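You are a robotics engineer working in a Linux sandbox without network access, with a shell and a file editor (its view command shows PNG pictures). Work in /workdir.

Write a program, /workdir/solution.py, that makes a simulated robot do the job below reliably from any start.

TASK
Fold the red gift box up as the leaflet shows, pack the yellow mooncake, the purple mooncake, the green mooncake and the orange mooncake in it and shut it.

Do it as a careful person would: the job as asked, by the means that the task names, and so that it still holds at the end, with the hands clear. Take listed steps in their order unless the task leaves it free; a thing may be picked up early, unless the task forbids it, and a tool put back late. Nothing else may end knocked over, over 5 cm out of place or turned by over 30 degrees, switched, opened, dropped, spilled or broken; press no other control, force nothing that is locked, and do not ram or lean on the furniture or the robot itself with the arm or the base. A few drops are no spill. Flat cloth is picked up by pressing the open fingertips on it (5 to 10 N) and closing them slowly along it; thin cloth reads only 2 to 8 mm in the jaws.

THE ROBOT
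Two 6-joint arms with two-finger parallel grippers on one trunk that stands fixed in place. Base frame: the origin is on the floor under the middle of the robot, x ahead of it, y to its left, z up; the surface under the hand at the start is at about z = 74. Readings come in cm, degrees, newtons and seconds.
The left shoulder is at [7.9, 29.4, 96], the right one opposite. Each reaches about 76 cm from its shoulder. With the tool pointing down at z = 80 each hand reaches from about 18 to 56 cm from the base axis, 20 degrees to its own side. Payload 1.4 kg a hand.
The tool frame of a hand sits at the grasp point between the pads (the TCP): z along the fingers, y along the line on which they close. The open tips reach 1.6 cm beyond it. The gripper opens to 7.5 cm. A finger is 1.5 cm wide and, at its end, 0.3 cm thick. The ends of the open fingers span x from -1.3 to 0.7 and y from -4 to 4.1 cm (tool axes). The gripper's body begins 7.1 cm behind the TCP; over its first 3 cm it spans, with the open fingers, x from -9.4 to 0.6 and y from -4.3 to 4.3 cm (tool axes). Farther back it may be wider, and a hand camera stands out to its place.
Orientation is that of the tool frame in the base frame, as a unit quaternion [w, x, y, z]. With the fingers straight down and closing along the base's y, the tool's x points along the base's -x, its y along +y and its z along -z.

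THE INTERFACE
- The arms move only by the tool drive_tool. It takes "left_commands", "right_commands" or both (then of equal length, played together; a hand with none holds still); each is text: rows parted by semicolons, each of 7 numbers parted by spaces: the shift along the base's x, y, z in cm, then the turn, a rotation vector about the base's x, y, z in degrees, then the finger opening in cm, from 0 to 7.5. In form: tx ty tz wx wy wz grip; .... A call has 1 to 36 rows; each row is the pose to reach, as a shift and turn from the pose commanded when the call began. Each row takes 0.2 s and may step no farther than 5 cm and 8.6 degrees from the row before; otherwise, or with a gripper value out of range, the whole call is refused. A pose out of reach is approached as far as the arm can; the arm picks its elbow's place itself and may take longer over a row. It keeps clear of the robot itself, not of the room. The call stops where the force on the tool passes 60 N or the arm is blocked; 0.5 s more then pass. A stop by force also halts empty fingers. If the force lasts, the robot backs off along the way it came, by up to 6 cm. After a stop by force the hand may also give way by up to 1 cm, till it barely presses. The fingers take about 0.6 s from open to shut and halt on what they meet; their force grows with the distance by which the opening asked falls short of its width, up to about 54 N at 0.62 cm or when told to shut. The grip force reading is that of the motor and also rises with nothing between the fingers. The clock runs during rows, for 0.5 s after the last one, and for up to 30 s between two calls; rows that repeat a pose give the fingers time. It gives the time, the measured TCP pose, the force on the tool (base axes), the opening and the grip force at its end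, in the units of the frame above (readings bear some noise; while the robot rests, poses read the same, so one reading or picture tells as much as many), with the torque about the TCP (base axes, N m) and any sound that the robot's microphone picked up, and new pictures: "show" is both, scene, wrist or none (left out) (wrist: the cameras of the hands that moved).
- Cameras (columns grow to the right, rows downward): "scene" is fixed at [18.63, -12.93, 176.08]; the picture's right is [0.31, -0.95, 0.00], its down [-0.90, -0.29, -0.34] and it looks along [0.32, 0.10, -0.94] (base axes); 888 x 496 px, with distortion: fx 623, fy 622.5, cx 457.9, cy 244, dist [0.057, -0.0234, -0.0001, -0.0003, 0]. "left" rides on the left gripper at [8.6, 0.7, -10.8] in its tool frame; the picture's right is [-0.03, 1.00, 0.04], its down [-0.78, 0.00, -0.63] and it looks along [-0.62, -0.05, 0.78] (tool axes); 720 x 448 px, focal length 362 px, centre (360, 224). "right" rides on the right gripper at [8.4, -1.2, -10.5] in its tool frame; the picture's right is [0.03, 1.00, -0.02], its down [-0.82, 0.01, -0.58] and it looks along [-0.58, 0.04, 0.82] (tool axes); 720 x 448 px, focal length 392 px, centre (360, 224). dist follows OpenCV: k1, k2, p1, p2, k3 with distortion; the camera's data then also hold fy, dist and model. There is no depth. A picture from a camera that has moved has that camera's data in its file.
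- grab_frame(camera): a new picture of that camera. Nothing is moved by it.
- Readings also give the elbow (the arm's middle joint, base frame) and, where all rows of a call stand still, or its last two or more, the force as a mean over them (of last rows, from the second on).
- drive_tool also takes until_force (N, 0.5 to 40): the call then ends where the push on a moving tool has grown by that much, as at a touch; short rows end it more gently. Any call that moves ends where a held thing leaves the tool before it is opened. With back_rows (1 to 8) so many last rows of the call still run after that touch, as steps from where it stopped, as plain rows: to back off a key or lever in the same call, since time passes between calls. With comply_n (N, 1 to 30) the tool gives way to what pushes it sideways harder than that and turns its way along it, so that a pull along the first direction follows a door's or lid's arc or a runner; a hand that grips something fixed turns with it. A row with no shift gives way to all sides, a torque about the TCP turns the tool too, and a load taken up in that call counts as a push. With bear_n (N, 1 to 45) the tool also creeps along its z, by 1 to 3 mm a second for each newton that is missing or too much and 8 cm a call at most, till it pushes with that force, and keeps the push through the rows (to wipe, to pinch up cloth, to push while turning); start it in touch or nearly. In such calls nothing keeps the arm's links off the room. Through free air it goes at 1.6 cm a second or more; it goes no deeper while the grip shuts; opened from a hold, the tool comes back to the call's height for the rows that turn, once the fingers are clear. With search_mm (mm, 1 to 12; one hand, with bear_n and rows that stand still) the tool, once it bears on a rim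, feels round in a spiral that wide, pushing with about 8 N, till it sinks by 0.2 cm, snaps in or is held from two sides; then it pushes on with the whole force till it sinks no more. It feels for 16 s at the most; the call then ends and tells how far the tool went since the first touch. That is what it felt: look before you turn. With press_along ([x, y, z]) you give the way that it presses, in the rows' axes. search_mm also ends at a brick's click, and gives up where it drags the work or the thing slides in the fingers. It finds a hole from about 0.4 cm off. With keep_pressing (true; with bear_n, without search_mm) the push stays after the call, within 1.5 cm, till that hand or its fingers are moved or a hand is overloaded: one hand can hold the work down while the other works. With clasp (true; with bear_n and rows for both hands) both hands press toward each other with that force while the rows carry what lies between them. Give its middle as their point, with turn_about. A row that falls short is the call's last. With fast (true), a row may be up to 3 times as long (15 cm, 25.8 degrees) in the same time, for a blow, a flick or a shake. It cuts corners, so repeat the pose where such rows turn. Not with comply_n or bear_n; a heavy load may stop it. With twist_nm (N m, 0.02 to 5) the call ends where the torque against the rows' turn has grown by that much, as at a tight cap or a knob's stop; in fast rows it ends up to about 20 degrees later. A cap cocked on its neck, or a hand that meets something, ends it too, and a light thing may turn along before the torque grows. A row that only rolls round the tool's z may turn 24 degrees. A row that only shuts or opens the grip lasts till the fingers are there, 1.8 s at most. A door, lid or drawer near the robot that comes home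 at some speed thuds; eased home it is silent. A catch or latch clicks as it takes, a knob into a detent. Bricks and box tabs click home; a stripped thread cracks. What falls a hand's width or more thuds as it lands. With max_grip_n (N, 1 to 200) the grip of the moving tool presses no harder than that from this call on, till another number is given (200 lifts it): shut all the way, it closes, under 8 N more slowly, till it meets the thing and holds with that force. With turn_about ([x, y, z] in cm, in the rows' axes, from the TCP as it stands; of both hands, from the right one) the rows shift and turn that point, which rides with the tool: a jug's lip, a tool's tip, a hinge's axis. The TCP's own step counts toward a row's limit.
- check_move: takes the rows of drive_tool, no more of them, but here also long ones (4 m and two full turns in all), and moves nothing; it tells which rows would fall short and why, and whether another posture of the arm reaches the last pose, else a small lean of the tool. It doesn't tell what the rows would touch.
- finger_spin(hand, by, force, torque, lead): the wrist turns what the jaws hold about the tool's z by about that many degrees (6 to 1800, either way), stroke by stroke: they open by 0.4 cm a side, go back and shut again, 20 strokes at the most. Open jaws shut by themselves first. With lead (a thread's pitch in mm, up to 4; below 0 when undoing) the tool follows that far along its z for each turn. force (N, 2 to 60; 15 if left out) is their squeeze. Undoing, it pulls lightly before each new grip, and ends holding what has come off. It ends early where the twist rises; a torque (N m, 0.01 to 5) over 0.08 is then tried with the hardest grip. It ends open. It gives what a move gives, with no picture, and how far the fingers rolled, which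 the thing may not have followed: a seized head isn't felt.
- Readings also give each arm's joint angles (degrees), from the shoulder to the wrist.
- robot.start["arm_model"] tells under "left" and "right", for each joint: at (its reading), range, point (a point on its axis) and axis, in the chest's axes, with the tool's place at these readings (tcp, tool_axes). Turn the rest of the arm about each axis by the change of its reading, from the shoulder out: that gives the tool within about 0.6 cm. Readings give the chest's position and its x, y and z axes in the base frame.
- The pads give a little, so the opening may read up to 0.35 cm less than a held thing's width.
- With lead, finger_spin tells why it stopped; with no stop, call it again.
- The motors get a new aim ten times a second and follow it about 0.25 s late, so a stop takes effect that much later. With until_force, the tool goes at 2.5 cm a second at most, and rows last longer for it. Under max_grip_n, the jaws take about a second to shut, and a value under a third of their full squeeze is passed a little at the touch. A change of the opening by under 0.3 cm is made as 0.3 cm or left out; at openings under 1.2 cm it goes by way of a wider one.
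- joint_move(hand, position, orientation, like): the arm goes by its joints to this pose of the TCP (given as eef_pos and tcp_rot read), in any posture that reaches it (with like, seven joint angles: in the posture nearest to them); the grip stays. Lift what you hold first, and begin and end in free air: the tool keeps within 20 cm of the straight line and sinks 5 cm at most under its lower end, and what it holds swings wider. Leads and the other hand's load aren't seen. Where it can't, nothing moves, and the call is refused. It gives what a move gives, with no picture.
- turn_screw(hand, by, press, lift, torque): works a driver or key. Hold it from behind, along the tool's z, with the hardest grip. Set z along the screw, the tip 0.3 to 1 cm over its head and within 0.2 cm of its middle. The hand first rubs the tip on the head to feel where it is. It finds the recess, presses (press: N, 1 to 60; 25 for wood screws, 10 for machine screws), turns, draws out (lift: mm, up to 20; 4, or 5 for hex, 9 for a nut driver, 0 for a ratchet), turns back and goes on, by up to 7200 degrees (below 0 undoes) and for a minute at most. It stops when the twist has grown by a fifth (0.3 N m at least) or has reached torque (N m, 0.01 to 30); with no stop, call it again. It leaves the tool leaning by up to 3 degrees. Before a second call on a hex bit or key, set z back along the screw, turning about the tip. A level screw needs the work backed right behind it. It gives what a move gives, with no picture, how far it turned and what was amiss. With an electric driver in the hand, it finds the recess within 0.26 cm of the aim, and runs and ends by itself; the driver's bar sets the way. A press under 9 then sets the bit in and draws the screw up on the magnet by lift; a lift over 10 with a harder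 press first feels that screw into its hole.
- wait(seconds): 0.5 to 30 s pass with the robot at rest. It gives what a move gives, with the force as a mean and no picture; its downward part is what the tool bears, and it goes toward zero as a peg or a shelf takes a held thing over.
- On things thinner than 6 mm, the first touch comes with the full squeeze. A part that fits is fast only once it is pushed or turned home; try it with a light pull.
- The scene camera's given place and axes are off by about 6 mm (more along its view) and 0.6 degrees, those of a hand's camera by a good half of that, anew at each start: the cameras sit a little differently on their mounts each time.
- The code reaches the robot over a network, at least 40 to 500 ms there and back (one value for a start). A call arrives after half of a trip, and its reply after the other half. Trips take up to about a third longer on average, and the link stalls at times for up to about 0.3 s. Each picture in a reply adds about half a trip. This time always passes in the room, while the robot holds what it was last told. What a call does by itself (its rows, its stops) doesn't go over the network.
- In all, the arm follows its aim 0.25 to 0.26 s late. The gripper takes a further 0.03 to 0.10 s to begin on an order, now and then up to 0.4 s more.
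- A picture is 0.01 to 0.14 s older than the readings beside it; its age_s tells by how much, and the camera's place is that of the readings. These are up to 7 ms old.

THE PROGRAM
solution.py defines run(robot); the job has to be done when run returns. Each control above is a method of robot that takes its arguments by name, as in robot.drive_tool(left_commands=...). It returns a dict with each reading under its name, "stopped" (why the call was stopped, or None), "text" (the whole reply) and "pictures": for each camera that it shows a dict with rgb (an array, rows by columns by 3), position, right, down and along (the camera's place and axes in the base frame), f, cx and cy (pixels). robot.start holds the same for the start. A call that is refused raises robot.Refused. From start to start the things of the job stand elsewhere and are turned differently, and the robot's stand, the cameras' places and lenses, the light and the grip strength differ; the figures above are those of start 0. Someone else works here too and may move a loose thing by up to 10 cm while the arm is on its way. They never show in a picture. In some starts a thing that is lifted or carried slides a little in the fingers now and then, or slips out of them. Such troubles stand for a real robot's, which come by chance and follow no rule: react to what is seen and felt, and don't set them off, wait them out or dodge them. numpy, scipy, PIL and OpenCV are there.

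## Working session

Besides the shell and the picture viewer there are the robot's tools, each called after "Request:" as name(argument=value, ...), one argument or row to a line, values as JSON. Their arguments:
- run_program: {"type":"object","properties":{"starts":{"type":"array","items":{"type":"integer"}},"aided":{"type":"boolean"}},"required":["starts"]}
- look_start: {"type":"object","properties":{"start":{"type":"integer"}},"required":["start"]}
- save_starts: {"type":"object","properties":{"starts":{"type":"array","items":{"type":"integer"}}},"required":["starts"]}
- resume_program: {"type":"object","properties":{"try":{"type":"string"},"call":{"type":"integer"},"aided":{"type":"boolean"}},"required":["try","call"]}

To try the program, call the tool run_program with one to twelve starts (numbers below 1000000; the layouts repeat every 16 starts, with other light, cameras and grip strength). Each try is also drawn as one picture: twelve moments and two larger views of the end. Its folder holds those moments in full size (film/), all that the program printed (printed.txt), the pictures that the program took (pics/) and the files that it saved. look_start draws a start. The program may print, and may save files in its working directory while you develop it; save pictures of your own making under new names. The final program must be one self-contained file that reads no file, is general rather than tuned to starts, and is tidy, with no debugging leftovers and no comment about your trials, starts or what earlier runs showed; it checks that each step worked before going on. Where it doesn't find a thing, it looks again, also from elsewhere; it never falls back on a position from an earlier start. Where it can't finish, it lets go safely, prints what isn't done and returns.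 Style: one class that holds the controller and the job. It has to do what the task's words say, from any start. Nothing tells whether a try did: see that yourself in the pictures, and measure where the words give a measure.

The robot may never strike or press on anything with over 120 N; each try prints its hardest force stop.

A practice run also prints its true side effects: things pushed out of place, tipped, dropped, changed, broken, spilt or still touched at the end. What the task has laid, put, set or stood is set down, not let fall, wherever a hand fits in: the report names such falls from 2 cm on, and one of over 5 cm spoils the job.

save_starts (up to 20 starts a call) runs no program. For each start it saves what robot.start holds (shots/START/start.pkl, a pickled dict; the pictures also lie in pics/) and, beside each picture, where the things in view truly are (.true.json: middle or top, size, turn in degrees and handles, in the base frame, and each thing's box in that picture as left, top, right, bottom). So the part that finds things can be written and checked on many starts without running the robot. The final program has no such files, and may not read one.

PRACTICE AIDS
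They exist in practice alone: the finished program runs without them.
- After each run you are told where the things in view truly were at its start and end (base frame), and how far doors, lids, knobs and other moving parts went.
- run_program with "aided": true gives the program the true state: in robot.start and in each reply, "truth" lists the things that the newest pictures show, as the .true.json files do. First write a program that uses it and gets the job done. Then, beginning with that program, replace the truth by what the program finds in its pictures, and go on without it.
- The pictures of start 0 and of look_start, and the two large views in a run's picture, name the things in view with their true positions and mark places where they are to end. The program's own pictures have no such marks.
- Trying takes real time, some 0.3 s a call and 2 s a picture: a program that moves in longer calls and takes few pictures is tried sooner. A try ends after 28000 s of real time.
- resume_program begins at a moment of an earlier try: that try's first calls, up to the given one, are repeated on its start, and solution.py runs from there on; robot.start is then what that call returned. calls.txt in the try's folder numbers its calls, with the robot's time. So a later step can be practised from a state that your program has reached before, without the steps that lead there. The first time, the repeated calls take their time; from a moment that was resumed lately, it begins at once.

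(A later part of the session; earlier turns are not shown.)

```bash
cd /workdir && cat src/e_cake.py
```

```text
    # ------------------------------------------------------------------------ the mooncakes

    def on_table(self, points):
        """Points in the frame of the leaflet, which stands square at the back of the table."""
        return (points - self.leaflet[:3]) @ turn(Z * self.leaflet[3])

    @staticmethod
    def nearer_hand(place):
        return 'left' if place[1] > 0 else 'right'

    def sight(self, name, view, ruled_out):
        """The place in a view that looks most like this cake and is not known to be something else."""
        lowest, highest = CAKE_HUES[name]
        for square in self.squares(view, np.array([40, 0, self.state[2]]), 75, .35, [self.cake_size - .1], range(0, 90, 15)):
            back, side, _ = self.on_table(square.place[:3])
            if (self.table_front - 10 < back < 25 * (abs(side) > LEAFLET_HALF + 12) and abs(side) < TABLE_HALF
                    and lowest < square.hue < highest
                    and all(np.linalg.norm(square.place[:2] - other[:2]) > 4 for other in [*self.cakes.values(), *ruled_out])):
                return square.place

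    def measure(self, view, place):
        """Fits a square block to the edges near a place; gives nothing unless it is the block of a cake."""
        pose, chance = self.camera_pose(self.state, view), np.random.default_rng(0)
        image = np.log(view.picture['rgb'].astype(np.float32) + 15)
        unit = np.array([(x, y, z) for z in (1, 0) for x, y in ((.5, -.5), (.5, .5), (-.5, .5), (-.5, -.5))])
        starts, ends = np.r_[0:8, 0:4], np.array([1, 2, 3, 0, 5, 6, 7, 4, 4, 5, 6, 7])

        def corners(blocks):
            x, y, heading, size, height = blocks.T[..., None]
            u, v = size * unit[:, 0], size * unit[:, 1]
            return np.stack([x + u * cos(heading) - v * sin(heading), y + u * sin(heading) + v * cos(heading),
                             place[2] + height * unit[:, 2]], -1)

        def rate(blocks, reach):
            points = corners(blocks)
            facing = ((points[:, :4] - points[:, [3, 0, 1, 2]]) * (pose[0] - points[:, :4])).sum(2) > 0
            pixels = project(view.picture, pose, points)
            along = pixels[:, ends] - pixels[:, starts]
            length = np.linalg.norm(along, axis=2) + 1e-6
            normal = (along[..., ::-1] * (reach, -reach) / length[..., None])[:, :, None]
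            line = pixels[:, starts, None] + along[:, :, None] * np.linspace(.08, .92, 8)[:, None]
            smooth = cv2.GaussianBlur(image, (0, 0), reach / 2)
            one, other, free = (sample(plane, spots.reshape(len(blocks), -1, 2)).reshape(len(blocks), 12, 8, -1)
                                for plane, spots in ((smooth, line + normal), (smooth, line - normal), (view.free, line)))
            step = ((one - other) * (free > 0)).mean(2)
            step = np.linalg.norm(2 * step - 1.3 * step.mean(2, keepdims=True), axis=2)
            weight = np.c_[facing | True, facing, (facing != np.roll(facing, 1, 1)) / 2]
            return (weight * step / (step + .25)).sum(1) / weight.sum(1)

        blocks = np.c_[place[:2] + chance.uniform(-2.5, 2.5, (9000, 2)), chance.uniform(0, 90, 9000),
                       np.tile((self.cake_size, CAKE_HEIGHT), (9000, 1))]
        for reach in (5, 4, 3, 2.5, 2, 1.6, 1.4, 1.2):
            scores = rate(blocks, reach)
            best = blocks[np.argsort(-scores)[:int(3 * reach ** 2)]]
            blocks = best[chance.integers(len(best), size=1500)] + chance.normal(size=(1500, 5)) * (1, 1, 15, .8, .4) * reach / 30
            blocks[:, 3:] = np.clip(blocks[:, 3:], (4.9, 2.1), (6.2, 2.8))
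        x, y, heading, size, _ = best[0]
        top = corners(best[:1])[0, :4]
        colour = np.median(sample(view.picture['rgb'], project(view.picture, pose, (.78 * top + .22 * top.mean(0))[None])), 1)
        hue, saturation, _ = cv2.cvtColor(colour[None].astype(np.float32), cv2.COLOR_RGB2HSV)[0, 0]
        if scores.max() > .52 and 13 < hue < 342 and saturation > .15:
            return Square(scores.max(), np.array([x, y, place[2], place[3] + wrap(heading - place[3], 90)]), size, hue)

    def look_at(self, place, aheads=(20, 35, 5, 50, -10, -20), yaws=(0, -40, 40, -80, 80)):
        """A view of a place on the table from above, past the robot's trunk."""
        hand = self.nearer_hand(place)
        frame = np.r_[place[:3], bearing(*(place[:3] - shoulder(hand))[:2])]
        ways = [self.gazing(tool(yaw, ahead), 0 * Z, distance) for distance in (28, 36) for ahead in aheads for yaw in yaws]
        rays = np.array([self.frame(hand, frame)[1] @ (way.at + way.axes @ EYE) for way in ways])
        gaps = place[0] + rays[:, 0] / rays[:, 2] * (TRUNK[1, 2] - place[2]) - TRUNK[1, 0]
        ways = [way for way, gap in zip(ways, gaps) if gap >= min(3, np.median(gaps))]
        self.travel(hand, self.roomiest(hand, ways, place=frame), frame)
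        self.idle.add(hand)
        return self.view(hand)

    def locate(self, name):
        """Finds a cake from close by: where it lay last, else where a camera shows it, else by a search."""
        hint, ruled_out = self.cakes.pop(name, None), []
        search = [self.leaflet[:3] + turn(Z * self.leaflet[3]) @ (back, k * side, 0)
                  for back, side in ((-33, 34), (-14, 28), (-20, 42), (-33, 10)) for k in (1, -1)]
        for _ in range(30):
            hint = self.sight(name, self.view('scene'), ruled_out) if hint is None else hint
            if hint is None and not search:
                break
            view = self.look_at(search.pop(0) if hint is None else hint)
            if hint is not None:
                cake = self.measure(view, hint) or self.measure(self.look_at(hint, yaws=(60, -60, 20)), hint)
                if cake:
                    self.sizes_seen.append(cake.size)
                    self.cakes[name], self.cake_size = cake.place, np.percentile(self.sizes_seen, 25)
                    return
                ruled_out.append(hint)
            hint = self.sight(name, view, ruled_out)
        raise Unfinished(f'the {name} mooncake is not to be found')

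    def grasps(self, aheads):
        """Waypoints with the jaws astride a cake, in the cake's frame."""
        return [Way(turn(Z * yaw) @ (min(.3, (25 - ahead) / 30), 0, .7), tool(yaw, ahead), 7.5)
                for ahead in aheads for yaw in (0, 90, -90, 180)]

    def close_in(self, hand, way, place):
        """Brings the jaws over a cake and finds it from there; its size in the picture tells how far off it is."""
        for _ in range(3):
            self.travel(hand, way._replace(at=way.at + 3 * (Z - way.axes[:, 2])), place)
            self.settle(hand)
            self.idle.add(hand)
            view = self.view(hand)
            cake = self.measure(view, place)
            if not cake or abs(cake.place[3] - place[3]) > 10:
                return None
            eye = self.camera_pose(self.state, view)[0]
            aimed, place = place, np.r_[eye + (cake.place[:3] - eye) * self.cake_size / cake.size, cake.place[3]]
            if np.linalg.norm(place[:2] - aimed[:2]) < 1.5:
                return place

    def pick(self, name, aheads):
        """Takes a cake gently and lifts it; tells the hand, and its pose in the frame of the cake."""
        for _ in range(5):
            self.locate(name)
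            place = self.cakes.pop(name)
            hand = self.nearer_hand(place)
            way = self.roomiest(hand, self.grasps(aheads), 3.5, place)
            self.cakes[name] = place
            place = self.close_in(hand, way, place)
            if place is None:
                continue
            self.move(hand, way._replace(at=way.at + 2.6 * Z), place=place, speed=1)
            self.settle(hand)
            self.move(hand, way, place=place, speed=.7)
            self.squeeze(hand, CAKE_GRIP)
            self.squeeze(hand, CAKE_GRIP)
            held = Way(*self.tip(hand, place=place))
            self.move(hand, Way(way.at + 4 * Z), place=place, speed=.7)
            if self.holds_cake(hand):
                quarter = turn(-Z * 90 * round(bearing(*held.axes[:2, 1]) / 90 - 1))
                del self.cakes[name]
                self.idle.discard(hand)
                self.carried[hand] = name, held, place
                return hand, Way(quarter @ held.at, quarter @ held.axes)
            self.move(hand, Way(grip=7.5))
        raise Unfinished(f'the {name} mooncake cannot be picked up')

    def holds_cake(self, hand):
        return abs(self.width(hand) - self.cake_size) < .7

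    def put(self, hand, held, place, height, short=0):
        """Sets the cake down, `short` of its place, and slides it home; tells whether it was held to the end."""
        name = self.carried[hand][0]
        self.travel(hand, held._replace(at=held.at + (-short, 0, height)), place)
        self.settle(hand)
        kept = self.holds_cake(hand)
        if kept:
            self.move(hand, Way(held.at + (-short, 0, .5)), place=place, speed=.7)
            self.settle(hand)
            home = held.at + .4 * X * (short > 0)
            self.move(hand, Way(home + .3 * Z), Way(), Way(home - .1 * Z), Way(), place=place, speed=.3)
            self.move(hand, Way(grip=self.width(hand) + .9), Way(), Way(), place=place)
            self.move(hand, Way(held.at + (-short, 0, height + 1)), place=place, speed=1)
        del self.carried[hand]
        self.move(hand, Way(grip=7.5))
        self.cakes[name] = place
        self.idle.add(hand)
        return kept

    def ease(self, place, aheads):
        """How freely a cake at this place can be taken with the fingers at each of these slopes."""
        hand = self.nearer_hand(place)
        obstacles = self.obstacles(hand)
        return min(max(self.room(hand, way, obstacles, 3.5, place) for way in self.grasps([ahead])) for ahead in aheads)

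    @staticmethod
    def clear_by(place, boxes):
        """How far a place lies outside the room that the hands need around the box at any of its places."""
        x, y, _ = np.array([(place[:3] - box[:3]) @ turn(Z * box[3]) for box in boxes]).T
        return np.max([np.abs(y) - 36, -21 - x, x - 36], 0).min()

    def set_aside(self, name, boxes):
        """Moves a cake to where it is out of the way and easy to take up again."""
        for _ in range(4):
            start = self.cakes.pop(name)
            for hand in SIDE:
                self.park(hand)
            if self.clear_by(start, boxes) > -1.5 and self.ease(start, SLOPES) > 0:
                self.cakes[name] = start
                return
            spots = []
            for back, side in np.mgrid[self.table_front + 6:5:2, -52:53:2].reshape(2, -1).T:
                at = self.leaflet[:3] + turn(Z * self.leaflet[3]) @ (back, side, 0)
                hand = self.nearer_hand(at)
                out = (at - shoulder(hand))[:2]
                gap = min([np.linalg.norm(at - other[:3]) for other in self.cakes.values()])
                cost = (4 * max(0, -self.clear_by(at, boxes)) + 20 * max(0, 11 - gap) + abs(np.linalg.norm(out) - 42) / 4
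                        + max(0, abs(side) - 46) + 100 * (hand != self.nearer_hand(start))
                        + 10 * max(0, self.table_front + 4 + abs(side) / 10 - back))
                spots.append((cost, *at, bearing(*out)))
            spot = max((np.array(spot[1:]) for spot in sorted(spots)[:20]), key=lambda spot: min(.5, self.ease(spot, SLOPES)))
            self.cakes[name] = start
            self.put(*self.pick(name, (25, 12, 40, 0, 52)), spot, 4)
            self.locate(name)

    def lies_at(self, place):
        """Looks whether the top of a cake, not red card, shows at a place in the box."""
        view = self.look_at(place, (5, 20))
        spots = np.array([(x, y, CAKE_HEIGHT) for x in (0, 1, 2) for y in (-2, -1, 0, 1, 2)]) @ turn(Z * place[3]).T + place[:3]
        colours = sample(view.picture['rgb'], project(view.picture, self.camera_pose(self.state, view), spots[None]))
        hues = cv2.cvtColor(colours.astype(np.float32), cv2.COLOR_RGB2HSV)[0, :, 0]
        return ((13 < hues) & (hues < 342)).mean() > .5

    def pack(self, name, end, side):
        """Lays a cake into a quarter of the box, as far back as it goes, so that the tuck finds room in front."""
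        hand, held = self.pick(name, [SLOPES[end > 0]])
        size = self.cake_size
        self.expect()
        self.inspect(OTHER[hand], 'front wall')
        x = FLOOR_X - CARD / 2 - size * (1 - end / 2)
        place = np.r_[self.state[:3] + turn(Z * self.state[3]) @ (x, side * (size / 2 + .9), CARD), self.state[3]]
        if self.put(hand, held, place, WALL + 1.5, 1.2 if end > 0 else FLOOR_X - CARD / 2 - size) and self.lies_at(place):
            self.packed.add(name)
```

```bash
cd /workdir && cat src/f_main.py; cat st.sh go.sh build.sh
```

```text
    # ------------------------------------------------------------------------ the job

    def until(self, aim, done, action, tries=3):
        """Repeats an action until its aim is met; after a mishap the hands let go and the box is found anew."""
        for _ in range(tries):
            if done():
                return
            try:
                action()
            except Unfinished as trouble:
                print(f'Trying again to {aim}, as {trouble}.')
                self.clear_hands()
                self.refind()
                self.inspect(self.first, 'back wall')
        if not done():
            raise Unfinished(f'I could not {aim}')

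    def clear_hands(self):
        """Sets down and lets go of everything; a hand that is hindered tries again after the other."""
        for hand in ('left', 'right') * 2:
            try:
                if hand in self.carried:
                    self.put(hand, *self.carried[hand][1:], 4)
                if hand not in self.idle:
                    self.let_go(hand)
                self.park(hand)
            except (Unfinished, self.robot.Refused) as trouble:
                print(f'In drawing back, {trouble}.')

    def release(self):
        for hand in list(self.holding):
            self.let_go(hand)

    def bend(self, panel, least, action):
        self.until('fold the ' + panel, lambda: self.angle(panel) > least, action)

    def bench(self, depth=19):
        """The place for the box at which both hands reach all round it, with so much room before the leaflet."""
        def cost(place):
            corners = self.on_table(place[:3] + spots @ turn(Z * place[3])[:, :2].T)[:, 0]
            return (np.sum(((place - (44, 0, place[2], 0)) / (2, 5, 1, 7)) ** 2) + np.linalg.norm(place[:2] - self.state[:2]) / 5
                    + max(0, self.table_front - 2 - corners.min()) ** 2 / 4 + max(0, corners.max()) ** 2 * 2)

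        def cramp(place):
            gaps = [self.clearance(hand, self.solve(hand, way, place), 0, obstacles)[-1] for hand in SIDE for way in behind]
            return cost(place) + (depth < 30) * max(0, .5 - min(gaps)) ** 2

        spots = np.array([(x, k * y) for x, y in ((-8, 10), (depth, 10)) for k in (1, -1)]
                         + [(-2, 24 * k) for hand, k in SIDE.items() if self.angle(hand + ' inner wall') < 10])
        behind = Way(np.array([11, 17.2, 2]), tool(0, 0, 55)), Way(np.array([11, 13, 2]), tool(0, 0, 55))
        obstacles = self.obstacles('left')
        places = [np.array([x, y, self.state[2], heading]) for x in range(32, 49) for y in range(-12, 13, 2)
                  for heading in range(-15, 16, 3)]
        return min(sorted(places, key=cost)[:400], key=cramp)

    def bring_to(self, place, slide, hand, slack=1):
        def near(slack):
            return (np.abs(self.state[:4] - place) / slack < (2, 3, 9, 7)).all()

        limits = iter(slack * np.array([1, 1.3, 2, 2.5]))
        self.until('slide the box into reach', lambda: near(next(limits)), lambda: slide(hand, place))

    def make_room(self):
        for name in CAKE_HUES:
            self.locate(name)
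        boxes = self.state[:4].copy(), self.bench()
        for name in sorted(self.cakes, key=lambda name: -self.clear_by(self.cakes[name], boxes)):
            self.set_aside(name, boxes)

    def fold_end_walls(self):
        self.expect()
        self.inspect(self.nearer_hand(self.state), 'back wall')
        if max(map(self.wing_room, SIDE)) < 4:
            place = self.bench(32)
            hand = max(SIDE, key=lambda hand: self.side_room(hand, place))
            self.bring_to(place, self.drag_blank, hand, 2)
        hand = self.first = max(SIDE, key=self.wing_room)
        self.bend('back wall', 25, lambda: self.lift_back_wall(hand))
        self.bring_to(self.bench(26), self.slide_blank, hand)
        self.bend('back wall', 50, lambda: self.push_back_wall(hand))
        self.bring_to(self.bench(), self.slide_blank, hand)
        self.bend('front wall', 66, lambda: self.push_front_wall('left'))

    def side_room(self, hand, place):
        obstacles = self.obstacles(hand)[0], np.zeros((1, 4))
        return sum(self.room(hand, self.on_side_flap(37, 3.6, 4), obstacles, 9, at) for at in (None, place))

    def wing_room(self, hand):
        obstacles = self.obstacles(hand)[0], np.array([[0, 0, 0, 0]])
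        ways = [Way(np.array([20, 11, 0]), tool(0, 33, inward), 7) for inward in (5, -48)]
        ways += [self.on_wing(78 * t, 42, 1.8, 0, 95 * t) for t in (0, .5, 1)]
        return sum(self.room(hand, way, obstacles, 9) for way in ways)

    def fold_ears(self):
        for hand in SIDE:
            self.bend_side_flap(hand)
        self.bring_to(self.bench(), self.slide_tray, self.first)
        for hand in (OTHER[self.first], self.first):
            for wall in END:
                self.bend(f'{hand} {wall} ear', 75, lambda: self.fold_ear(hand, wall))

    def fold_side_walls(self):
        for hand in (self.first, OTHER[self.first]):
            self.until(f'lock the {hand} wall', lambda: hand + ' inner wall' in self.locked, lambda: self.fold_side(hand))
        self.let_go(self.first)
        self.slide_box(hand, self.bench())
        self.release()
        self.expect({'lid': 0}, spread=5)
        self.inspect(self.first, 'lid')

    def fold_side(self, hand):
        helper, wall = OTHER[hand], hand + ' outer wall'
        self.expect()
        self.inspect(hand, wall)
        self.bend(wall, 35, lambda: self.raise_side(hand))
        if hand == self.first:
            self.release()
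        self.steady(hand, self.hold_wall if self.locked else self.hold_ear, wall)
        self.roll_side(hand)
        if hand == self.first:
            self.let_go(helper)
            self.expect({'back wall': 83}, 1, 3)
            self.inspect(helper, 'front wall')
            self.hold_front(helper, 0)
        self.latch(hand)
        if hand == self.first:
            self.let_go(helper)
            self.move(hand, Way(push=-18 * Z))

    def latch(self, hand):
        if not self.seat_tabs(hand):
            self.let_go(hand, 7.5)
            self.move(hand, Way(self.tip(hand)[0] + 5 * Z))
            self.expect({f'{hand} {name}': angle for name, angle in zip(SIDE_WALL, (52, 36, 70))})
            raise Unfinished(f'the tabs of the {hand} wall did not click')
        angles = dict(zip([f'{hand} {name}' for name in (*SIDE_WALL, 'front ear', 'back ear')] + ['front wall'],
                          (89.6, 87, 93, 89.6, 89.6, 88)))
        self.locked |= set(angles)
        self.expect(angles, 1, 1)

    def pack_cakes(self):
        for end, side in ((1, 1), (1, -1), (-1, 1), (-1, -1)):
            name = max((name for name in CAKE_HUES if name not in self.packed),
                       key=lambda name: side * np.sign(self.cakes[name][1]) * 50 + end * self.cakes[name][0])
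            self.until(f'pack the {name} mooncake', lambda: name in self.packed, lambda: self.pack(name, end, side), 5)

    def fold_lid_flaps(self):
        self.bend('tuck flap', 48, lambda: self.twist('left', 'tuck flap', 116))
        for hand in SIDE:
            self.bend(hand + ' lid wing', 86, lambda: self.fold_wing(hand))
        self.release()

    def close_box(self):
        self.until('tuck the lid in', lambda: min(map(self.angle, ('lid', 'tuck flap'))) > 72, lambda: self.shut_lid('left'))
        self.release()

    def run(self):
        steps = {'find the blank': self.survey, 'find the mooncakes and make room': self.make_room,
                 'stand the front and back walls up': self.fold_end_walls, 'turn the ears in': self.fold_ears,
                 'roll the side walls over': self.fold_side_walls, 'pack the mooncakes': self.pack_cakes,
                 'fold the wings and the tuck': self.fold_lid_flaps, 'shut the lid': self.close_box}
        try:
            for aim, step in list(steps.items()):
                step()
                del steps[aim]
        except (Unfinished, self.robot.Refused) as trouble:
            print(f'Stopped, as {trouble}. Not done: {"; ".join(steps)}.')
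        self.clear_hands()


def run(robot):
    GiftBoxJob(robot).run()
S1="s.survey();s.make_room()";S2="s.fold_end_walls()";S3="s.fold_ears()";S4="s.fold_side_walls()";S5="s.pack_cakes()";S6="s.fold_lid_flaps()";S7="s.close_box()"
# usage: go.sh "step;step" [try call]
cd /workdir; sh build.sh; python3 -c "import job" || exit 1
R=None; [ -n "$2" ] && R="('$2',$3)"
cat > solution.py <<EOT
import sys; sys.path.insert(0,'/workdir')
from dev import *
def run(robot): Dev(robot).go("""$1""".split(';'),$R)
EOT
cd /workdir; cat src/*.py > job.py
```

```bash
cd /workdir && sed -n 1,270p src/d_job.py
```

```text
    # ------------------------------------------------------------------------ handling

    def park(self, hand):
        self.travel(hand, Way((33, 34, 97), tool(0, 15), 7.5), WORLD)
        self.idle.add(hand)

    @staticmethod
    def gazing(axes, target, distance=30):
        """The waypoint from which the hand's camera has the target in clear view beside the open fingers."""
        return Way(target - axes @ (distance * np.array([-.42, 0, .9]) + EYE), axes, 7.5)

    def survey(self):
        """Finds the blank and learns, by looking at it from several sides, where the hands truly are."""
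        views = [self.view(camera, picture) for camera, picture in self.robot.start['pictures'].items()]
        self.find_blank(views, range(-180, 180, 3))
        self.observe(views=views)
        self.find_leaflet(views)
        self.park('right')
        seen = []
        for hand in SIDE:
            views = []
            for yaw, ahead, inward, distance in ((-10, 20, 25, 30), (-65, 25, 0, 30), (-30, 25, -15, 34), (15, 10, 25, 34)):
                self.travel(hand, self.roomiest(hand, [
                    self.gazing(tool(yaw - SIDE[hand] * self.state[3] - round_by, ahead, inward), (x, 3, 0), distance)
                    for x in (5, 10) for round_by in (0, 25, -25, 50)]))
                views.append(self.view(hand))
                self.observe(views=views[-1:])
            self.find_fingertips(views)
            self.travel(hand, Way((38, 30, 99), tool(-25, 30), 7.5), WORLD)
            seen.append(self.view(hand))
            self.park(hand)
        seen.append(self.view('scene'))
        if self.observe(views=seen[-1:]) < .5:
            raise Unfinished('the blank is not to be seen')
        self.find_leaflet(seen)
        self.table_front = self.on_table(self.obstacles('left')[0].data)[:, 0].min() + 2

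    def hold_down(self, hand, at, axes, grip, force):
        """Pins the card to the table."""
        spot = np.array([*at, CARD])
        self.travel(hand, Way(spot + 4 * Z, axes, grip))
        self.move(hand, Way(spot + Z), Way(spot), Way(), Way(push=-force * Z), speed=1)
        self.holding.add(hand)

    def hold_floor(self, hand, wall=90):
        """Pins the box by its floor, clear of the lid up to this angle of the back wall."""
        ways = [Way(np.array([x, 3, CARD]), tool(yaw, ahead, inward), 0, -24 * Z) for x in (-1, -3) for ahead in (25, 35)
                for yaw, inward in ((-45, 0), (-15, 0), (-50, -15), (-75, -15), (-75, -28), (-100, -28), (-100, 0))]
        way = self.roomiest(hand, ways, 4.5, angles={'back wall': wall})
        self.hold_down(hand, way.at[:2], way.axes, way.grip, 24)

    def slide_box(self, hand, goal):
        """Slides the box, which the hand has pinched, over the table to a place."""
        start, push = self.state[:4].copy(), self.frame(hand)[1].T @ self.push[hand]
        self.move(hand, Way(push=0 * Z))
        held = Way(*self.tip(hand))
        span = goal[:3] + turn(Z * goal[3]) @ held.at - start[:3] - turn(Z * start[3]) @ held.at
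        places = np.linspace(start, goal, 3 + int(np.linalg.norm(span) / .8 + abs(goal[3] - start[3]) / 3))
        self.play(hand, [(self.solve(hand, held._replace(at=held.at + .1 * Z), place), self.grip[hand], 0 * Z) for place in places])
        self.state[:4] = goal + np.r_[(self.frame(hand, goal)[1] @ (self.tip(hand, place=goal)[0] - held.at))[:2], 0, 0]
        self.move(hand, held._replace(push=push))
        self.expect(slide=2)

    def astride_flap(self, hand, flap, angle, grip=0, away=0):
        """The waypoint with the jaws astride a wing or the tuck of the raised lid."""
        x, y = (RIDGE + 2.2, 6.2) if flap == 'tuck flap' else (FLOOR_X + WALL + 4.5, LID_Y + 2.8)
        spin, shift = self.posed(hand, flap, {flap: angle})
        axes = spin @ turn(Y * 90) @ tool(-90, np.interp(self.angle('back wall'), (55, 80), (88, 72)))
        return Way(spin @ (x, y + away, CARD / 2) + shift, axes, grip)

    def take_flap(self, hand, flap):
        self.travel(hand, self.astride_flap(hand, flap, self.angle(flap), 4, 6))
        self.move(hand, self.astride_flap(hand, flap, self.angle(flap), 4), speed=1)
        self.settle(hand)
        self.pinch(hand)

    def slide_blank(self, hand, goal):
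        wing = hand + ' lid wing'
        self.park(OTHER[hand])
        self.take_flap(hand, wing)
        self.slide_box(hand, goal)
        self.move(hand, Way(grip=3), Way(), self.astride_flap(hand, wing, self.angle(wing), 3, 6))
        self.inspect(hand, 'back wall')

    def slide_tray(self, hand, goal):
        self.park(OTHER[hand])
        self.hold_front(hand, 0)
        self.slide_box(hand, goal)
        self.inspect(hand, 'front wall')

    def let_go(self, hand, opening=2.6):
        """Eases the push, opens the jaws and draws the hand up and back."""
        at, axes = self.tip(hand)
        self.holding.discard(hand)
        self.move(hand, Way(push=0 * Z), Way(grip=max(self.width(hand), opening)), Way(), Way(at - 3 * axes[:, 2] + 5 * Z))
        self.idle.add(hand)

    def lever(self, hand, panel, spot, length, axes, heading=0, most=48):
        """Bends a flat flap up: one finger pins the card at the crease, the other's pad lifts the edge.

        The spot on the crease and the axes are given in the box frame turned by `heading`, so that the flap points along Y."""
        place = self.state[:4] + (0, 0, 0, SIDE[hand] * heading)
        span, edge = min(7.5, length + 1.6), np.array([spot[0], spot[1] + length, 0])

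        def tilted(angle, about, reach, **more):
            return Way(about + turn(X * angle) @ Y * reach, turn(X * angle) @ axes, **more)

        def levered(angle):
            return tilted(angle, edge - span * Y + CARD * Z, span / 2, push=(0, min(0, angle / 2 - 5), -26))

        self.park(OTHER[hand])
        beside = tilted(-4.5, edge + .9 * Y, -span / 2, grip=span)
        self.travel(hand, beside._replace(at=beside.at + 4 * Z), place)
        self.move(hand, Way(beside.at + Z), speed=1, place=place)
        self.settle(hand)
        self.move(hand, Way(beside.at - .15 * Z), Way(), Way(push=-3 * Z), Way(beside.at + (0, -1.2, -.15), push=(0, -2, -3)),
                  speed=.4, place=place)
        edge[1] = self.tip(hand, place=place)[0][1] + span / 2
        self.move(hand, tilted(-4, edge, -span / 2, push=(0, -3, -8)), Way(push=(0, -5, -26)), place=place)
        for angle in np.linspace(-3.4, -.4, 5):
            span -= .31
            rows = self.rows(hand, [tilted(angle, edge, -span / 2)] * 3, place=place)
            self.play(hand, rows + [(rows[-1][0], span, rows[-1][2])] * 3, max_grip_n=10)
        span = self.width(hand)
        self.move(hand, *map(levered, np.r_[0:4:.5, 5:most:9j]), place=place)
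        self.dwell(3)
        self.move(hand, *map(levered, np.linspace(most, 24, 5)), place=place)
        self.move(hand, Way(grip=span, push=-2 * Z), Way(grip=7.5, push=0 * Z))
        self.move(hand, Way(self.tip(hand, place=place)[0] + (0, 2, 5)), place=place, speed=1)
        self.expect({panel: 18})
        self.inspect(hand, panel)

    def inspect(self, hand, *panels, otherwise=None):
        """Looks at these panels, from further sides too while their creases stay in doubt."""
        spin, shift = self.posed(hand, panels[0], {})
        target = spin[:, :2] @ (PANELS[panels[0]].outline.mean(0) * (1, SIDE[hand])) + shift
        distance, aheads = 32, (15, 0, 30, 45, 60)
        if target[2] > 6:
            target, distance, aheads = np.array([3, 1, min(target[2], 11)]), 37, (40, 25, 55)
        for yaw, inward in ((-60, 0), (-20, 20), (-95, 0)):
            self.travel(hand, self.roomiest(hand, [self.gazing(tool(yaw, ahead, inward), target, distance) for ahead in aheads]))
            self.idle.add(hand)
            if self.observe(hand, 'scene', otherwise=otherwise) < SURE:
                self.refind()
            elif all(self.doubt[CREASE[name], CREASE[name]] < 16 for name in panels):
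                break

    def refind(self):
        """Searches for a box that is not as expected, and sets it down again if it has rocked back."""
        hands = [hand for hand in SIDE if hand in self.idle]
        for hand in hands:
            self.travel(hand, self.gazing(tool(-55, 25), (42, 0, TABLE), 42), WORLD)
            self.idle.add(hand)
        views, state, doubt, results = [self.view(camera) for camera in (*hands, 'scene')], self.state, self.doubt, []
        for rock in (0, self.angle('back wall')):
            self.state, self.doubt = np.r_[state[:ROCK], rock], doubt.copy()
            self.find_blank(views, state[3] + np.arange(-45, 46, 3))
            self.expect({name: self.angle(name) for name in CREASE if abs(self.angle(name)) > 8 and name not in self.locked})
            results.append((self.observe(views=views), self.state, self.doubt))
        share, self.state, self.doubt = max(results, key=lambda result: result[0])
        if share < SURE:
            self.state, self.doubt = state, doubt
            raise Unfinished('the box is not to be made out')
        if self.state[ROCK] > 10:
            arc = [Way(FLOOR_X * X + turn(Y * rock) @ (-7, 3, CARD), tool(-70, 25, 15), 0)
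                   for rock in np.linspace(self.state[ROCK] + 20, 0, 9)]
            self.travel('left', arc[0])
            self.move('left', *arc, speed=.6)
            self.state[ROCK] = 0
            self.let_go('left')
            self.expect(slide=2)

    def squeeze(self, hand, force):
        self.play(hand, [(self.aim[hand], 0, self.push[hand])] * 5, max_grip_n=force)

    def pinch(self, hand, force=50, thickness=CARD):
        self.squeeze(hand, force)
        if not thickness / 3 < self.width(hand) < thickness + .6:
            raise Unfinished(f'the {hand} hand has missed the card')

    def dwell(self, seconds=5):
        """Gives a bent crease the time to set."""
        self.take(self.robot.wait(seconds=seconds))

    def posed(self, hand, panel, angles):
        """The turn and the shift of a panel at these crease angles, in the terms of the hand's waypoints."""
        mirror = np.array([1, SIDE[hand], 1])
        spin, shift = (part[NAMES.index(panel)] for part in panel_frames(np.r_[WORLD, self.bent(angles)[4:]]))
        return mirror[:, None] * spin * mirror, shift * mirror

    def hooked(self, hand, panel, edge, angles, hook, depth, gap=0):
        """The waypoint at which the pad of the hindmost finger bears a panel's edge, and later its tip the face.

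        `hook` gives the axes, the opening, and the push toward the panel's crease and on its face."""
        spin, shift = self.posed(hand, panel, angles)
        out = np.cross(Z, PANELS[panel].axis) * (1, SIDE[hand], 1)
        spoke, face = spin @ out, spin[:, 2]
        on_pad = spoke @ out > -hook.axes[:, 2] @ out
        forward = -np.sign(hook.axes[:, 1] @ out) * hook.axes[:, 1]
        pad = np.cross(forward, np.cross(out, Z)) if on_pad else spoke
        at = spin @ (*edge, 0) + shift - depth * pad - (gap + .1) * face + forward * hook.grip / 2
        return hook._replace(at=at, push=np.array([-spoke, face]).T @ hook.push * (gap <= 0))

    def against(self, hand, panel, spot, angle, axes, gap=0):
        """The waypoint at which the shut fingers hold a panel at an angle, near a spot of its outside."""
        index, (_, pivot, hinge, outline) = NAMES.index(panel), PANELS[panel]
        mirror = np.array([1, SIDE[hand], 1])
        spin, shift = (part[index] for part in panel_frames(np.r_[WORLD, self.bent({panel: angle})[4:]]))
        spin, spot = mirror[:, None] * spin, np.array([*spot, 0]) * mirror
        edges = FINGER_EDGES @ axes.T @ spin
        level = edges[FINGER_EDGES[:, 2] == 0]
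        weights = np.exp(5 * level[:, 2])
        tip = spot - weights @ level / weights.sum()
        edges += tip
        over = (BOUNDS[index, :, :2] @ edges[:, :2].T < BOUNDS[index, :, 2:]).all(0)
        tip[2] -= edges[over, 2].max(initial=0) + gap
        strain = max(0, angle - max(self.angle(panel), set_after(angle))) * (gap <= 0)
        force = SPRING * np.ptp(outline @ hinge[:2]) * strain / np.cross(hinge, spot - pivot)[2]
        return Way(spin @ tip + shift * mirror, axes, 0, force * spin[:, 2])

    @staticmethod
    def spread(way, grip):
        """The waypoint with the jaws open and the inner finger where the shut ones were."""
        return way._replace(at=way.at + way.axes[:, 1] * grip / 2, grip=grip)

    @staticmethod
    def on_wing(lid, wing, out, grip, wall=None):
        """The waypoint with the jaws astride a wing, for these slopes of the lid, the wing and the back wall."""
        wall = lid if wall is None else wall
        rise, face = turn(-Y * lid)[:, ::2].T
        spoke, across = cos(wing) * Y + sin(wing) * face, sin(wing) * Y - cos(wing) * face
        along = -cos(12) * spoke + sin(12) * rise
        at = ((FLOOR_X, LID_Y, CARD / 2) + turn(-Y * wall) @ X * WALL + 6.5 * rise + out * spoke
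              - across * (grip - CARD) / 2)
        return Way(at, np.array([np.cross(across, along), across, along]).T, grip, face * wall / 30)

    def on_side_flap(self, slope, out, grip):
        way = self.on_wing(0, slope, out, grip)
        return Way(way.at + (-19, FLOOR_Y + WALL + WALL_TOP - LID_Y, 0), way.axes @ turn(-Y * 18), grip)

    def bend_side_flap(self, hand):
        flap = hand + ' inner wall'
        self.bend(flap, 10, lambda: self.lever(hand, flap, (.3, FLOOR_Y + WALL + WALL_TOP), FLAP - WALL - WALL_TOP, tool(0, 25)))

    def drag_blank(self, hand, goal):
        """Draws the flat blank to a place by the end of a side flap."""
        self.bend_side_flap(hand)
        under = self.on_side_flap(37, 0, 4.5)
        self.travel(hand, under._replace(at=under.at + 8 * Y + 3 * Z))
        self.move(hand, Way(under.at + 7.5 * Y + .4 * Z), speed=.7)
        self.settle(hand)
        self.move(hand, Way(under.at + 3.8 * Y + .4 * Z), Way(self.on_side_flap(37, 0, 1.5).at + 3.6 * Y + .6 * Z, grip=1.5),
                  self.on_side_flap(37, 3.6, CARD), speed=.5)
        self.pinch(hand)
        self.slide_box(hand, self.state[:4] - 2.5 * np.r_[turn(Z * self.leaflet[3]) @ X, 0])
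        self.slide_box(hand, goal)
        self.move(hand, self.on_side_flap(37, 4, 2.5), Way(), Way(self.tip(hand)[0] + (0, 4, 1.5)))
        self.inspect(hand, 'back wall')

    def lift_back_wall(self, hand):
        """Lifts the lid, and the back wall with it, by one of its wings."""
        helper, wing = OTHER[hand], hand + ' lid wing'
        if self.angle(wing) < 15:
            self.lever(hand, wing, (20, LID_Y), WING, tool(0, 33))
        under = self.on_wing(0, 37, 0, 4.5)
        self.travel(hand, under._replace(at=under.at + 7.5 * Y + 3 * Z))
        self.hold_floor(helper)
        self.move(hand, Way(under.at + 7 * Y + .4 * Z), Way(under.at + 4.5 * Y + .4 * Z),
                  self.on_wing(0, 37, 3.5, 4.5), self.on_wing(0, 40, 1.8, 3), self.on_wing(0, 42, 1.8, CARD), speed=.7)
        self.pinch(hand, 25)
```

```bash
cd /workdir && sed -n '271,$p' src/d_job.py
```

```text
        for part in np.linspace(0, 1, 13)[1:].reshape(3, 4):
            self.move(hand, *(self.on_wing(78 * t, 42, 1.8, 0, 95 * t) for t in part), speed=1)
        self.dwell()
        self.move(hand, Way(grip=3, push=0 * Z), self.on_wing(50, 35, 2.5, 3)._replace(push=0 * Z), Way(self.on_wing(50, 30, 8, 3).at))
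        self.expect({wing: 25, 'back wall': 40})
        self.inspect(hand, 'back wall', wing)
        self.let_go(helper)

    def push_back_wall(self, hand, angle=112):
        """Reaches in behind the half-raised back wall and folds it beyond upright."""
        helper, start = OTHER[hand], self.angle('back wall')

        def behind(angle, gap=0):
            way = self.against(hand, 'back wall', (11.6, 7), angle, tool(0, 0, 60), gap=gap)
            return self.spread(way, 3 * (angle < 85 and not gap))

        entry = np.array([14, 8, 2.1]) if start < 45 else behind(start, 1.5).at
        self.hold_floor(helper, angle)
        self.travel(hand, Way(entry + (0, 10, 3), behind(0).axes, 3))
        self.move(hand, Way(entry + 8 * Y), Way(entry))
        self.move(hand, *map(behind, np.linspace(max(50, start), angle, 12)), speed=.7)
        self.dwell(8)
        self.move(hand, *(behind(a, .3) for a in np.linspace(angle, set_after(angle) - 10, 8)))
        self.move(hand, Way(self.tip(hand)[0] + (1, 11, 2)))
        self.expect({'back wall': set_after(angle)})
        self.inspect(hand, 'back wall')

    def push_front_wall(self, hand, angle=144):
        """Takes the edge of the front wall on a finger's pad and folds the wall over."""
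        helper = OTHER[hand]
        self.bend('front wall', 10, lambda: self.lever(hand, 'front wall', (3.5, FLOOR_X), WALL, tool(180, 25), 90, 42))

        def behind(angle, gap=0):
            hook = Way(None, tool(-90, 22, -30), 6 - min(angle, 60) / 60, (2 * (angle < 37), min(angle / 17, 4.3)))
            return self.hooked(hand, 'front wall', (-FLOOR_X - WALL, 3.5), {'front wall': angle}, hook,
                               np.interp(angle, (45, 75), (2, 1.2)), gap)

        start = self.angle('front wall')
        first = behind(start, .1)
        first.at[2] = max(first.at[2], 2)
        self.travel(hand, first._replace(at=first.at + (-2.2, 0, 3)))
        self.move(hand, Way(first.at - 2.2 * X), speed=.7)
        self.settle(hand)
        self.hold_down(helper, (3.8, 7), tool(-90, 27, -5), 3.5, 30)
        self.move(hand, first, speed=.7)
        self.follow(hand, map(behind, np.linspace(start + 8, angle, 16)))
        self.dwell(8)
        self.move(hand, *(behind(a, .5) for a in np.linspace(angle - 10, 70, 5)))
        self.move(hand, Way(self.tip(hand)[0] + (-1, 0, 4)))
        self.expect({'front wall': 80, 'left front ear': 0, 'right front ear': 0})
        self.inspect(hand, 'front wall')
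        self.let_go(helper)

    def steady(self, hand, hold, panel):
        """Has the other hand take hold of the box, unless it has one, and looks how the panel lies then."""
        if OTHER[hand] not in self.holding:
            self.expect()
            self.inspect(hand, panel)
            hold(OTHER[hand])
            self.expect()
            self.inspect(hand, panel)

    def fold_ear(self, hand, wall, angle=150):
        """Turns an ear of a standing wall in, and so far beyond that it stays along the floor's edge."""
        ear, end = f'{hand} {wall} ear', END[wall]

        def behind(angle, gap=0):
            axes = tool(np.clip((angle - 35) / 2, 0, 50), 0, 55) if end > 0 else tool(-85, 48, np.interp(angle, (50, 140), (-22, 15)))
            return self.against(hand, ear, (9.5 * end, EAR_Y + 4.2), angle, axes, gap)

        self.steady(hand, self.hold_front, ear)
        start = min(self.angle(ear), 0) - 10 * (end < 0)
        first = behind(start, 1.2)
        self.travel(hand, first._replace(at=first.at + (0, 4, 3)))
        self.move(hand, Way(first.at + ((0, 3.6, 0) if end > 0 else (-1, 5, 0))), first)
        self.follow(hand, map(behind, np.arange(angle, start + 10, -14)[::-1]))
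        self.dwell()
        self.move(hand, *(behind(a, .3) for a in np.linspace(angle - 10, 60, 6)))
        self.move(hand, Way(self.tip(hand)[0] + (0, 2, 4)))
        self.expect({ear: set_after(angle)})
        self.inspect(hand, ear)

    def astride_ear(self, hand, wall, fold=90, grip=0):
        ear = hand + ' back ear'
        spin, shift = self.posed(hand, ear, {'back wall': wall, ear: fold})
        return Way(spin @ (9.5, EAR_Y + 3.5, CARD / 2) + shift, tool(0, wall - 46), grip)

    def hold_ear(self, hand):
        """Pinches the back wall's folded ear, the handle by which the wall is righted and the box held."""
        way = self.astride_ear(hand, self.angle('back wall'), self.angle(hand + ' back ear'), 3)
        self.travel(hand, way._replace(at=way.at - 5.5 * way.axes[:, 2]))
        self.move(hand, way, speed=1)
        self.settle(hand)
        self.pinch(hand)
        self.holding.add(hand)
        self.lower_ear(hand, 72)

    def lower_ear(self, hand, wall):
        """Turns the back wall to an angle by the ear that the hand holds."""
        at, hinge, start = self.tip(hand)[0], PANELS['back wall'].pivot, self.angle('back wall')
        for angle in np.linspace(start, wall, 3)[1:]:
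            spin = turn(Y * (start - angle))
            self.move(hand, Way(hinge + spin @ (at - hinge), tool(0, angle - 46), 0, (30 - angle) / 7 * Z), speed=.5)
        self.expect({'back wall': wall, hand + ' back ear': 90}, 1, 5)

    def hold_front(self, hand, force=18):
        """Pins the box at the foot of the front wall, which the jaws hold a little short of upright."""
        def astride(angle, height, grip):
            spin, shift = self.posed(hand, 'front wall', {'front wall': angle})
            return Way(spin @ (-FLOOR_X - height, 4.3, CARD / 2) + shift, tool(-90, 32, angle - 90), grip)

        start = self.angle('front wall')
        self.travel(hand, astride(start, 8.5, 3.5))
        self.move(hand, astride(start, 5, 3.5), astride(84, 2, 3), speed=1)
        self.settle(hand)
        self.move(hand, astride(84, 1.2, 1.5), speed=.5)
        self.pinch(hand, 30)
        self.move(hand, astride(84, .3, 0), Way(push=-force * Z))
        self.holding.add(hand)
        self.expect({'front wall': 84}, 1, 3)

    def raise_side(self, hand):
        """Stands a side wall up by the edge of its inner half."""
        chain = [f'{hand} {name}' for name in SIDE_WALL]
        self.steady(hand, self.hold_wall if self.locked else self.hold_front, chain[2])
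        start = [self.angle(name) for name in chain]

        def lifted(angle, gap=0):
            angles = dict(zip(chain, np.maximum(start, (angle, angle / 6, 20 * (angle > 5)))))
            hook = Way(None, tool(0, 22, np.interp(angle, (30, 90), (50, 32))), 4.5, (0, angle / 80))
            return self.hooked(hand, chain[2], (-1, FLOOR_Y + FLAP), angles, hook, 2.6, gap)

        first = lifted(0)
        first.at[2] = max(first.at[2], 2.2)
        self.travel(hand, Way(first.at + (0, 3.5, 3), first.axes, first.grip))
        self.move(hand, Way(first.at + 3.5 * Y), speed=.7)
        self.settle(hand)
        self.move(hand, first, Way(), Way(), *map(lifted, range(10, 91, 10)), speed=.7)
        self.dwell()
        self.move(hand, *(lifted(angle, .6) for angle in range(80, 39, -10)))
        at = self.tip(hand)[0]
        self.move(hand, Way(at + (0, 2.5, 1)), Way(at + (0, 3, 5)))
        self.expect({chain[0]: 50, chain[2]: 20})
        self.inspect(hand, chain[0], chain[2])

    def roll_side(self, hand):
        """Rolls a side wall's inner half over the ears with one finger while the other holds the outer half."""
        chain = [f'{hand} {name}' for name in SIDE_WALL]
        start = [self.angle(name) for name in chain]

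        def rolled(outer, bend, lean, gap=0):
            bend = max(bend, start[1] + start[2] - 10)
            top = max(bend / 3, bend - 90)
            spin, shift = self.posed(hand, chain[2], dict(zip(chain, (outer, top, bend - top))))
            at = spin @ (np.interp(bend, (30, 110), (.5, 1.2)), FLOOR_Y + FLAP - 1.5, -.2 - gap) + shift
            across = (.2 + gap + (FLOOR_Y - at[1]) * sin(outer) + at[2] * cos(outer)) / sin(outer + lean)
            return self.spread(Way(at, tool(0, 47, lean), push=-3 * Z * (bend > 100)), across if bend > outer + 7 else 6)

        first = rolled(start[0], start[1] + start[2], 40, 1.5)
        self.travel(hand, first._replace(at=first.at + (0, 2, 2)))
        self.move(hand, first)
        self.settle(hand)
        self.move(hand, rolled(55, 15, 40), rolled(60, 20, 40), rolled(70, 25, 40), rolled(82, 28, 40), rolled(86, 50, 40), speed=.7)
        for bend, lean in ((70, 36), (90, 30), (110, 24), (135, 18), (155, 10), (170, 0)):
            self.move(hand, rolled(88, bend, lean), speed=.5, max_grip_n=10)
            if bend == 110 and hand == self.first:
                self.lower_ear(OTHER[hand], 91)
        self.squeeze(hand, 10)
        self.squeeze(hand, 40)
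        self.holding.add(hand)
        self.expect(dict(zip(chain, (90, 58, 122))), 1, 2)

    def seat_tabs(self, hand):
        """Presses the rolled wall down with the palm while the inner finger alone holds its tabs over the slots."""
        def bearing_down(force, outward=0, gap=0):
            axes = tool(0, 47) @ turn(-X * .7 * outward)
            return Way((-3.4, 9.4, WALL + 2 * CARD + gap) - axes @ HEEL, axes, 2.2, outward * Y - force * Z)

        self.clicks, self.contact[hand] = 0, HEEL
        self.move(OTHER[hand], Way(push=-20 * Z))
        for outward in (8, 10, 7, 11, 9):
            self.move(hand, bearing_down(0, outward, .7), Way(), Way(), Way(), speed=.4)
            for force in (6, 14, 22, 30):
                if not self.clicks:
                    self.move(hand, bearing_down(force, outward), speed=.4)
                    self.dwell(1.5)
            if self.clicks:
                self.move(hand, bearing_down(34, 5))
                self.dwell(4)
            self.move(hand, bearing_down(15), bearing_down(0), bearing_down(0, 0, .6))
            self.squeeze(hand, 40)
            if self.clicks:
                break
        self.move(OTHER[hand], Way(push=0 * Z))
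        return self.clicks > 0

    def hold_wall(self, hand):
        """Pins the finished tray by its side wall, in front of the wing."""
        way = Way(np.array([-1.5, EAR_Y, 3.9]), tool(0, 46), 3)
        self.travel(hand, way._replace(at=way.at + (-2, 0, 4.5)))
        self.move(hand, way, speed=1)
        self.settle(hand)
        self.pinch(hand, 50, 3 * CARD)
        self.move(hand, Way(push=-16 * Z))
        self.holding.add(hand)

    def twist(self, hand, flap, most):
        """Pinches a flap of the raised lid and turns it to an angle."""
        rest = set_after(most)
        self.steady(hand, self.hold_wall, 'lid')
        self.take_flap(hand, flap)
        self.move(hand, *(self.astride_flap(hand, flap, angle) for angle in np.linspace(self.angle(flap), most, 9)), speed=.7)
        self.dwell()
        self.move(hand, *(self.astride_flap(hand, flap, angle) for angle in np.linspace(most, rest, 4)))
        self.move(hand, Way(grip=3), Way(), self.astride_flap(hand, flap, rest, 3, 6))
        self.expect({flap: rest})
        self.inspect(hand, flap, 'lid')

    def fold_wing(self, hand):
        """Turns a wing round onto the lid and presses it flat there, so that it springs back only to upright."""
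        wing = hand + ' lid wing'
        self.bend(wing, 45, lambda: self.twist(hand, wing, 104))
        self.steady(hand, self.hold_wall, 'lid')
        spin, shift = self.posed(hand, 'lid', {})
        crease = spin @ (FLOOR_X + WALL + 4.8, LID_Y, 0) + shift

        def sweeping(before, beside, grip, push=(0, 0)):
            return self.spread(Way(crease + (-before, beside, 0), tool(-90, 71), push=-np.array([*push, 0])), grip)

        self.travel(hand, sweeping(3.3, 6.5, 5.2))
        self.move(hand, sweeping(3.3, 3, 5.2))
        self.follow(hand, [sweeping(3.7, 1, 5.2, (.8, 2.5)), sweeping(3.7, 0, 5.2, (.2, 3)),
                           sweeping(3.5, -1.3, 4.6, (0, 3)), sweeping(2.7, -2.4, 3, (0, 3))])
        self.move(hand, sweeping(1.2, -3.1, 1.3, (0, 1.5)), speed=.6, max_grip_n=50)
        self.dwell(10)
        self.move(hand, sweeping(3, -2.5, 4), sweeping(3.7, 0, 5), sweeping(3.7, 6, 5))
        self.expect({wing: 100})
        self.inspect(hand, wing)

    def hold_rim(self, hand):
        """Pins the tray by the top of its side wall, from outside the sweep of the lid."""
        way = Way(np.array([-3.8, 9.45, WALL + .8]), tool(-90, 60), 3)
        self.travel(hand, way._replace(at=way.at + (0, 2, 3)))
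        self.move(hand, Way(way.at + .7 * Z), speed=.7)
        self.settle(hand)
        self.move(hand, Way(way.at - .2 * Z), Way(), Way(push=-20 * Z), speed=.4)
        self.holding.add(hand)

    def astride_ridge(self, hand, lid, tuck, gap=0):
        """The waypoint with one fingertip on the tuck and, once the lid is low enough, the other on the lid."""
        angles, points, faces = {'lid': lid, 'tuck flap': tuck, 'back wall': 90}, [], []
        for panel, x in (('tuck flap', 3.2), ('lid', -2.3)):
            spin, shift = self.posed(hand, panel, angles)
            points.append(spin @ (RIDGE + x, -1, -.2) + shift)
            faces.append(spin[:, 2])
        span = points[1] - points[0]
        axes = tool(-90, np.interp(lid, (0, 45), (42, 20)), -max(-8, bearing(span[0], span[2])))
        way = Way(points[0] - gap * axes[:, 2], axes, push=(faces[0] * (tuck - 45) / 14 + faces[1] * lid / 30) * (gap <= 0))
        return self.spread(way, np.linalg.norm(span))

    def shut_lid(self, hand):
        """Lowers the lid, bends the tuck in behind the front wall and presses the lid home."""
        def pressing(lid, force, lean=0):
            spin, shift = self.posed(hand, 'lid', {'lid': lid, 'back wall': 90})
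            axes, grip = tool(-90, 20, -lean), 4.6 - lean / 55
            return Way(spin @ (RIDGE - 2.3, -1, -.2) + shift - axes[:, 1] * grip / 2, axes, grip, force * spin[:, 2])

        self.steady(hand, self.hold_rim, 'lid')
        lid, tuck = self.angle('lid'), self.angle('tuck flap')
        path = np.r_[np.linspace((lid, tuck), (52, 68), 8), np.linspace((52, 75), (55, 114), 7), np.linspace((57, 114), (72, 106), 6)]
        self.travel(hand, self.astride_ridge(hand, lid, tuck, 2))
        self.move(hand, self.astride_ridge(hand, lid, tuck, .2), speed=.6)
        self.steer(hand, [self.astride_ridge(hand, *angles) for angles in path]
                   + [pressing(lid, 4, lean) for lid, lean in ((76, 38), (80, 27), (83, 17), (86, 8), (88, 0), (90, 0))])
        self.move(hand, pressing(91, 15))
        self.dwell(10)
        self.let_go(hand)
        self.expect({'lid': 90, 'tuck flap': 90}, spread=8)
        self.inspect(hand, 'lid', otherwise={'lid': 55, 'tuck flap': 55})
```

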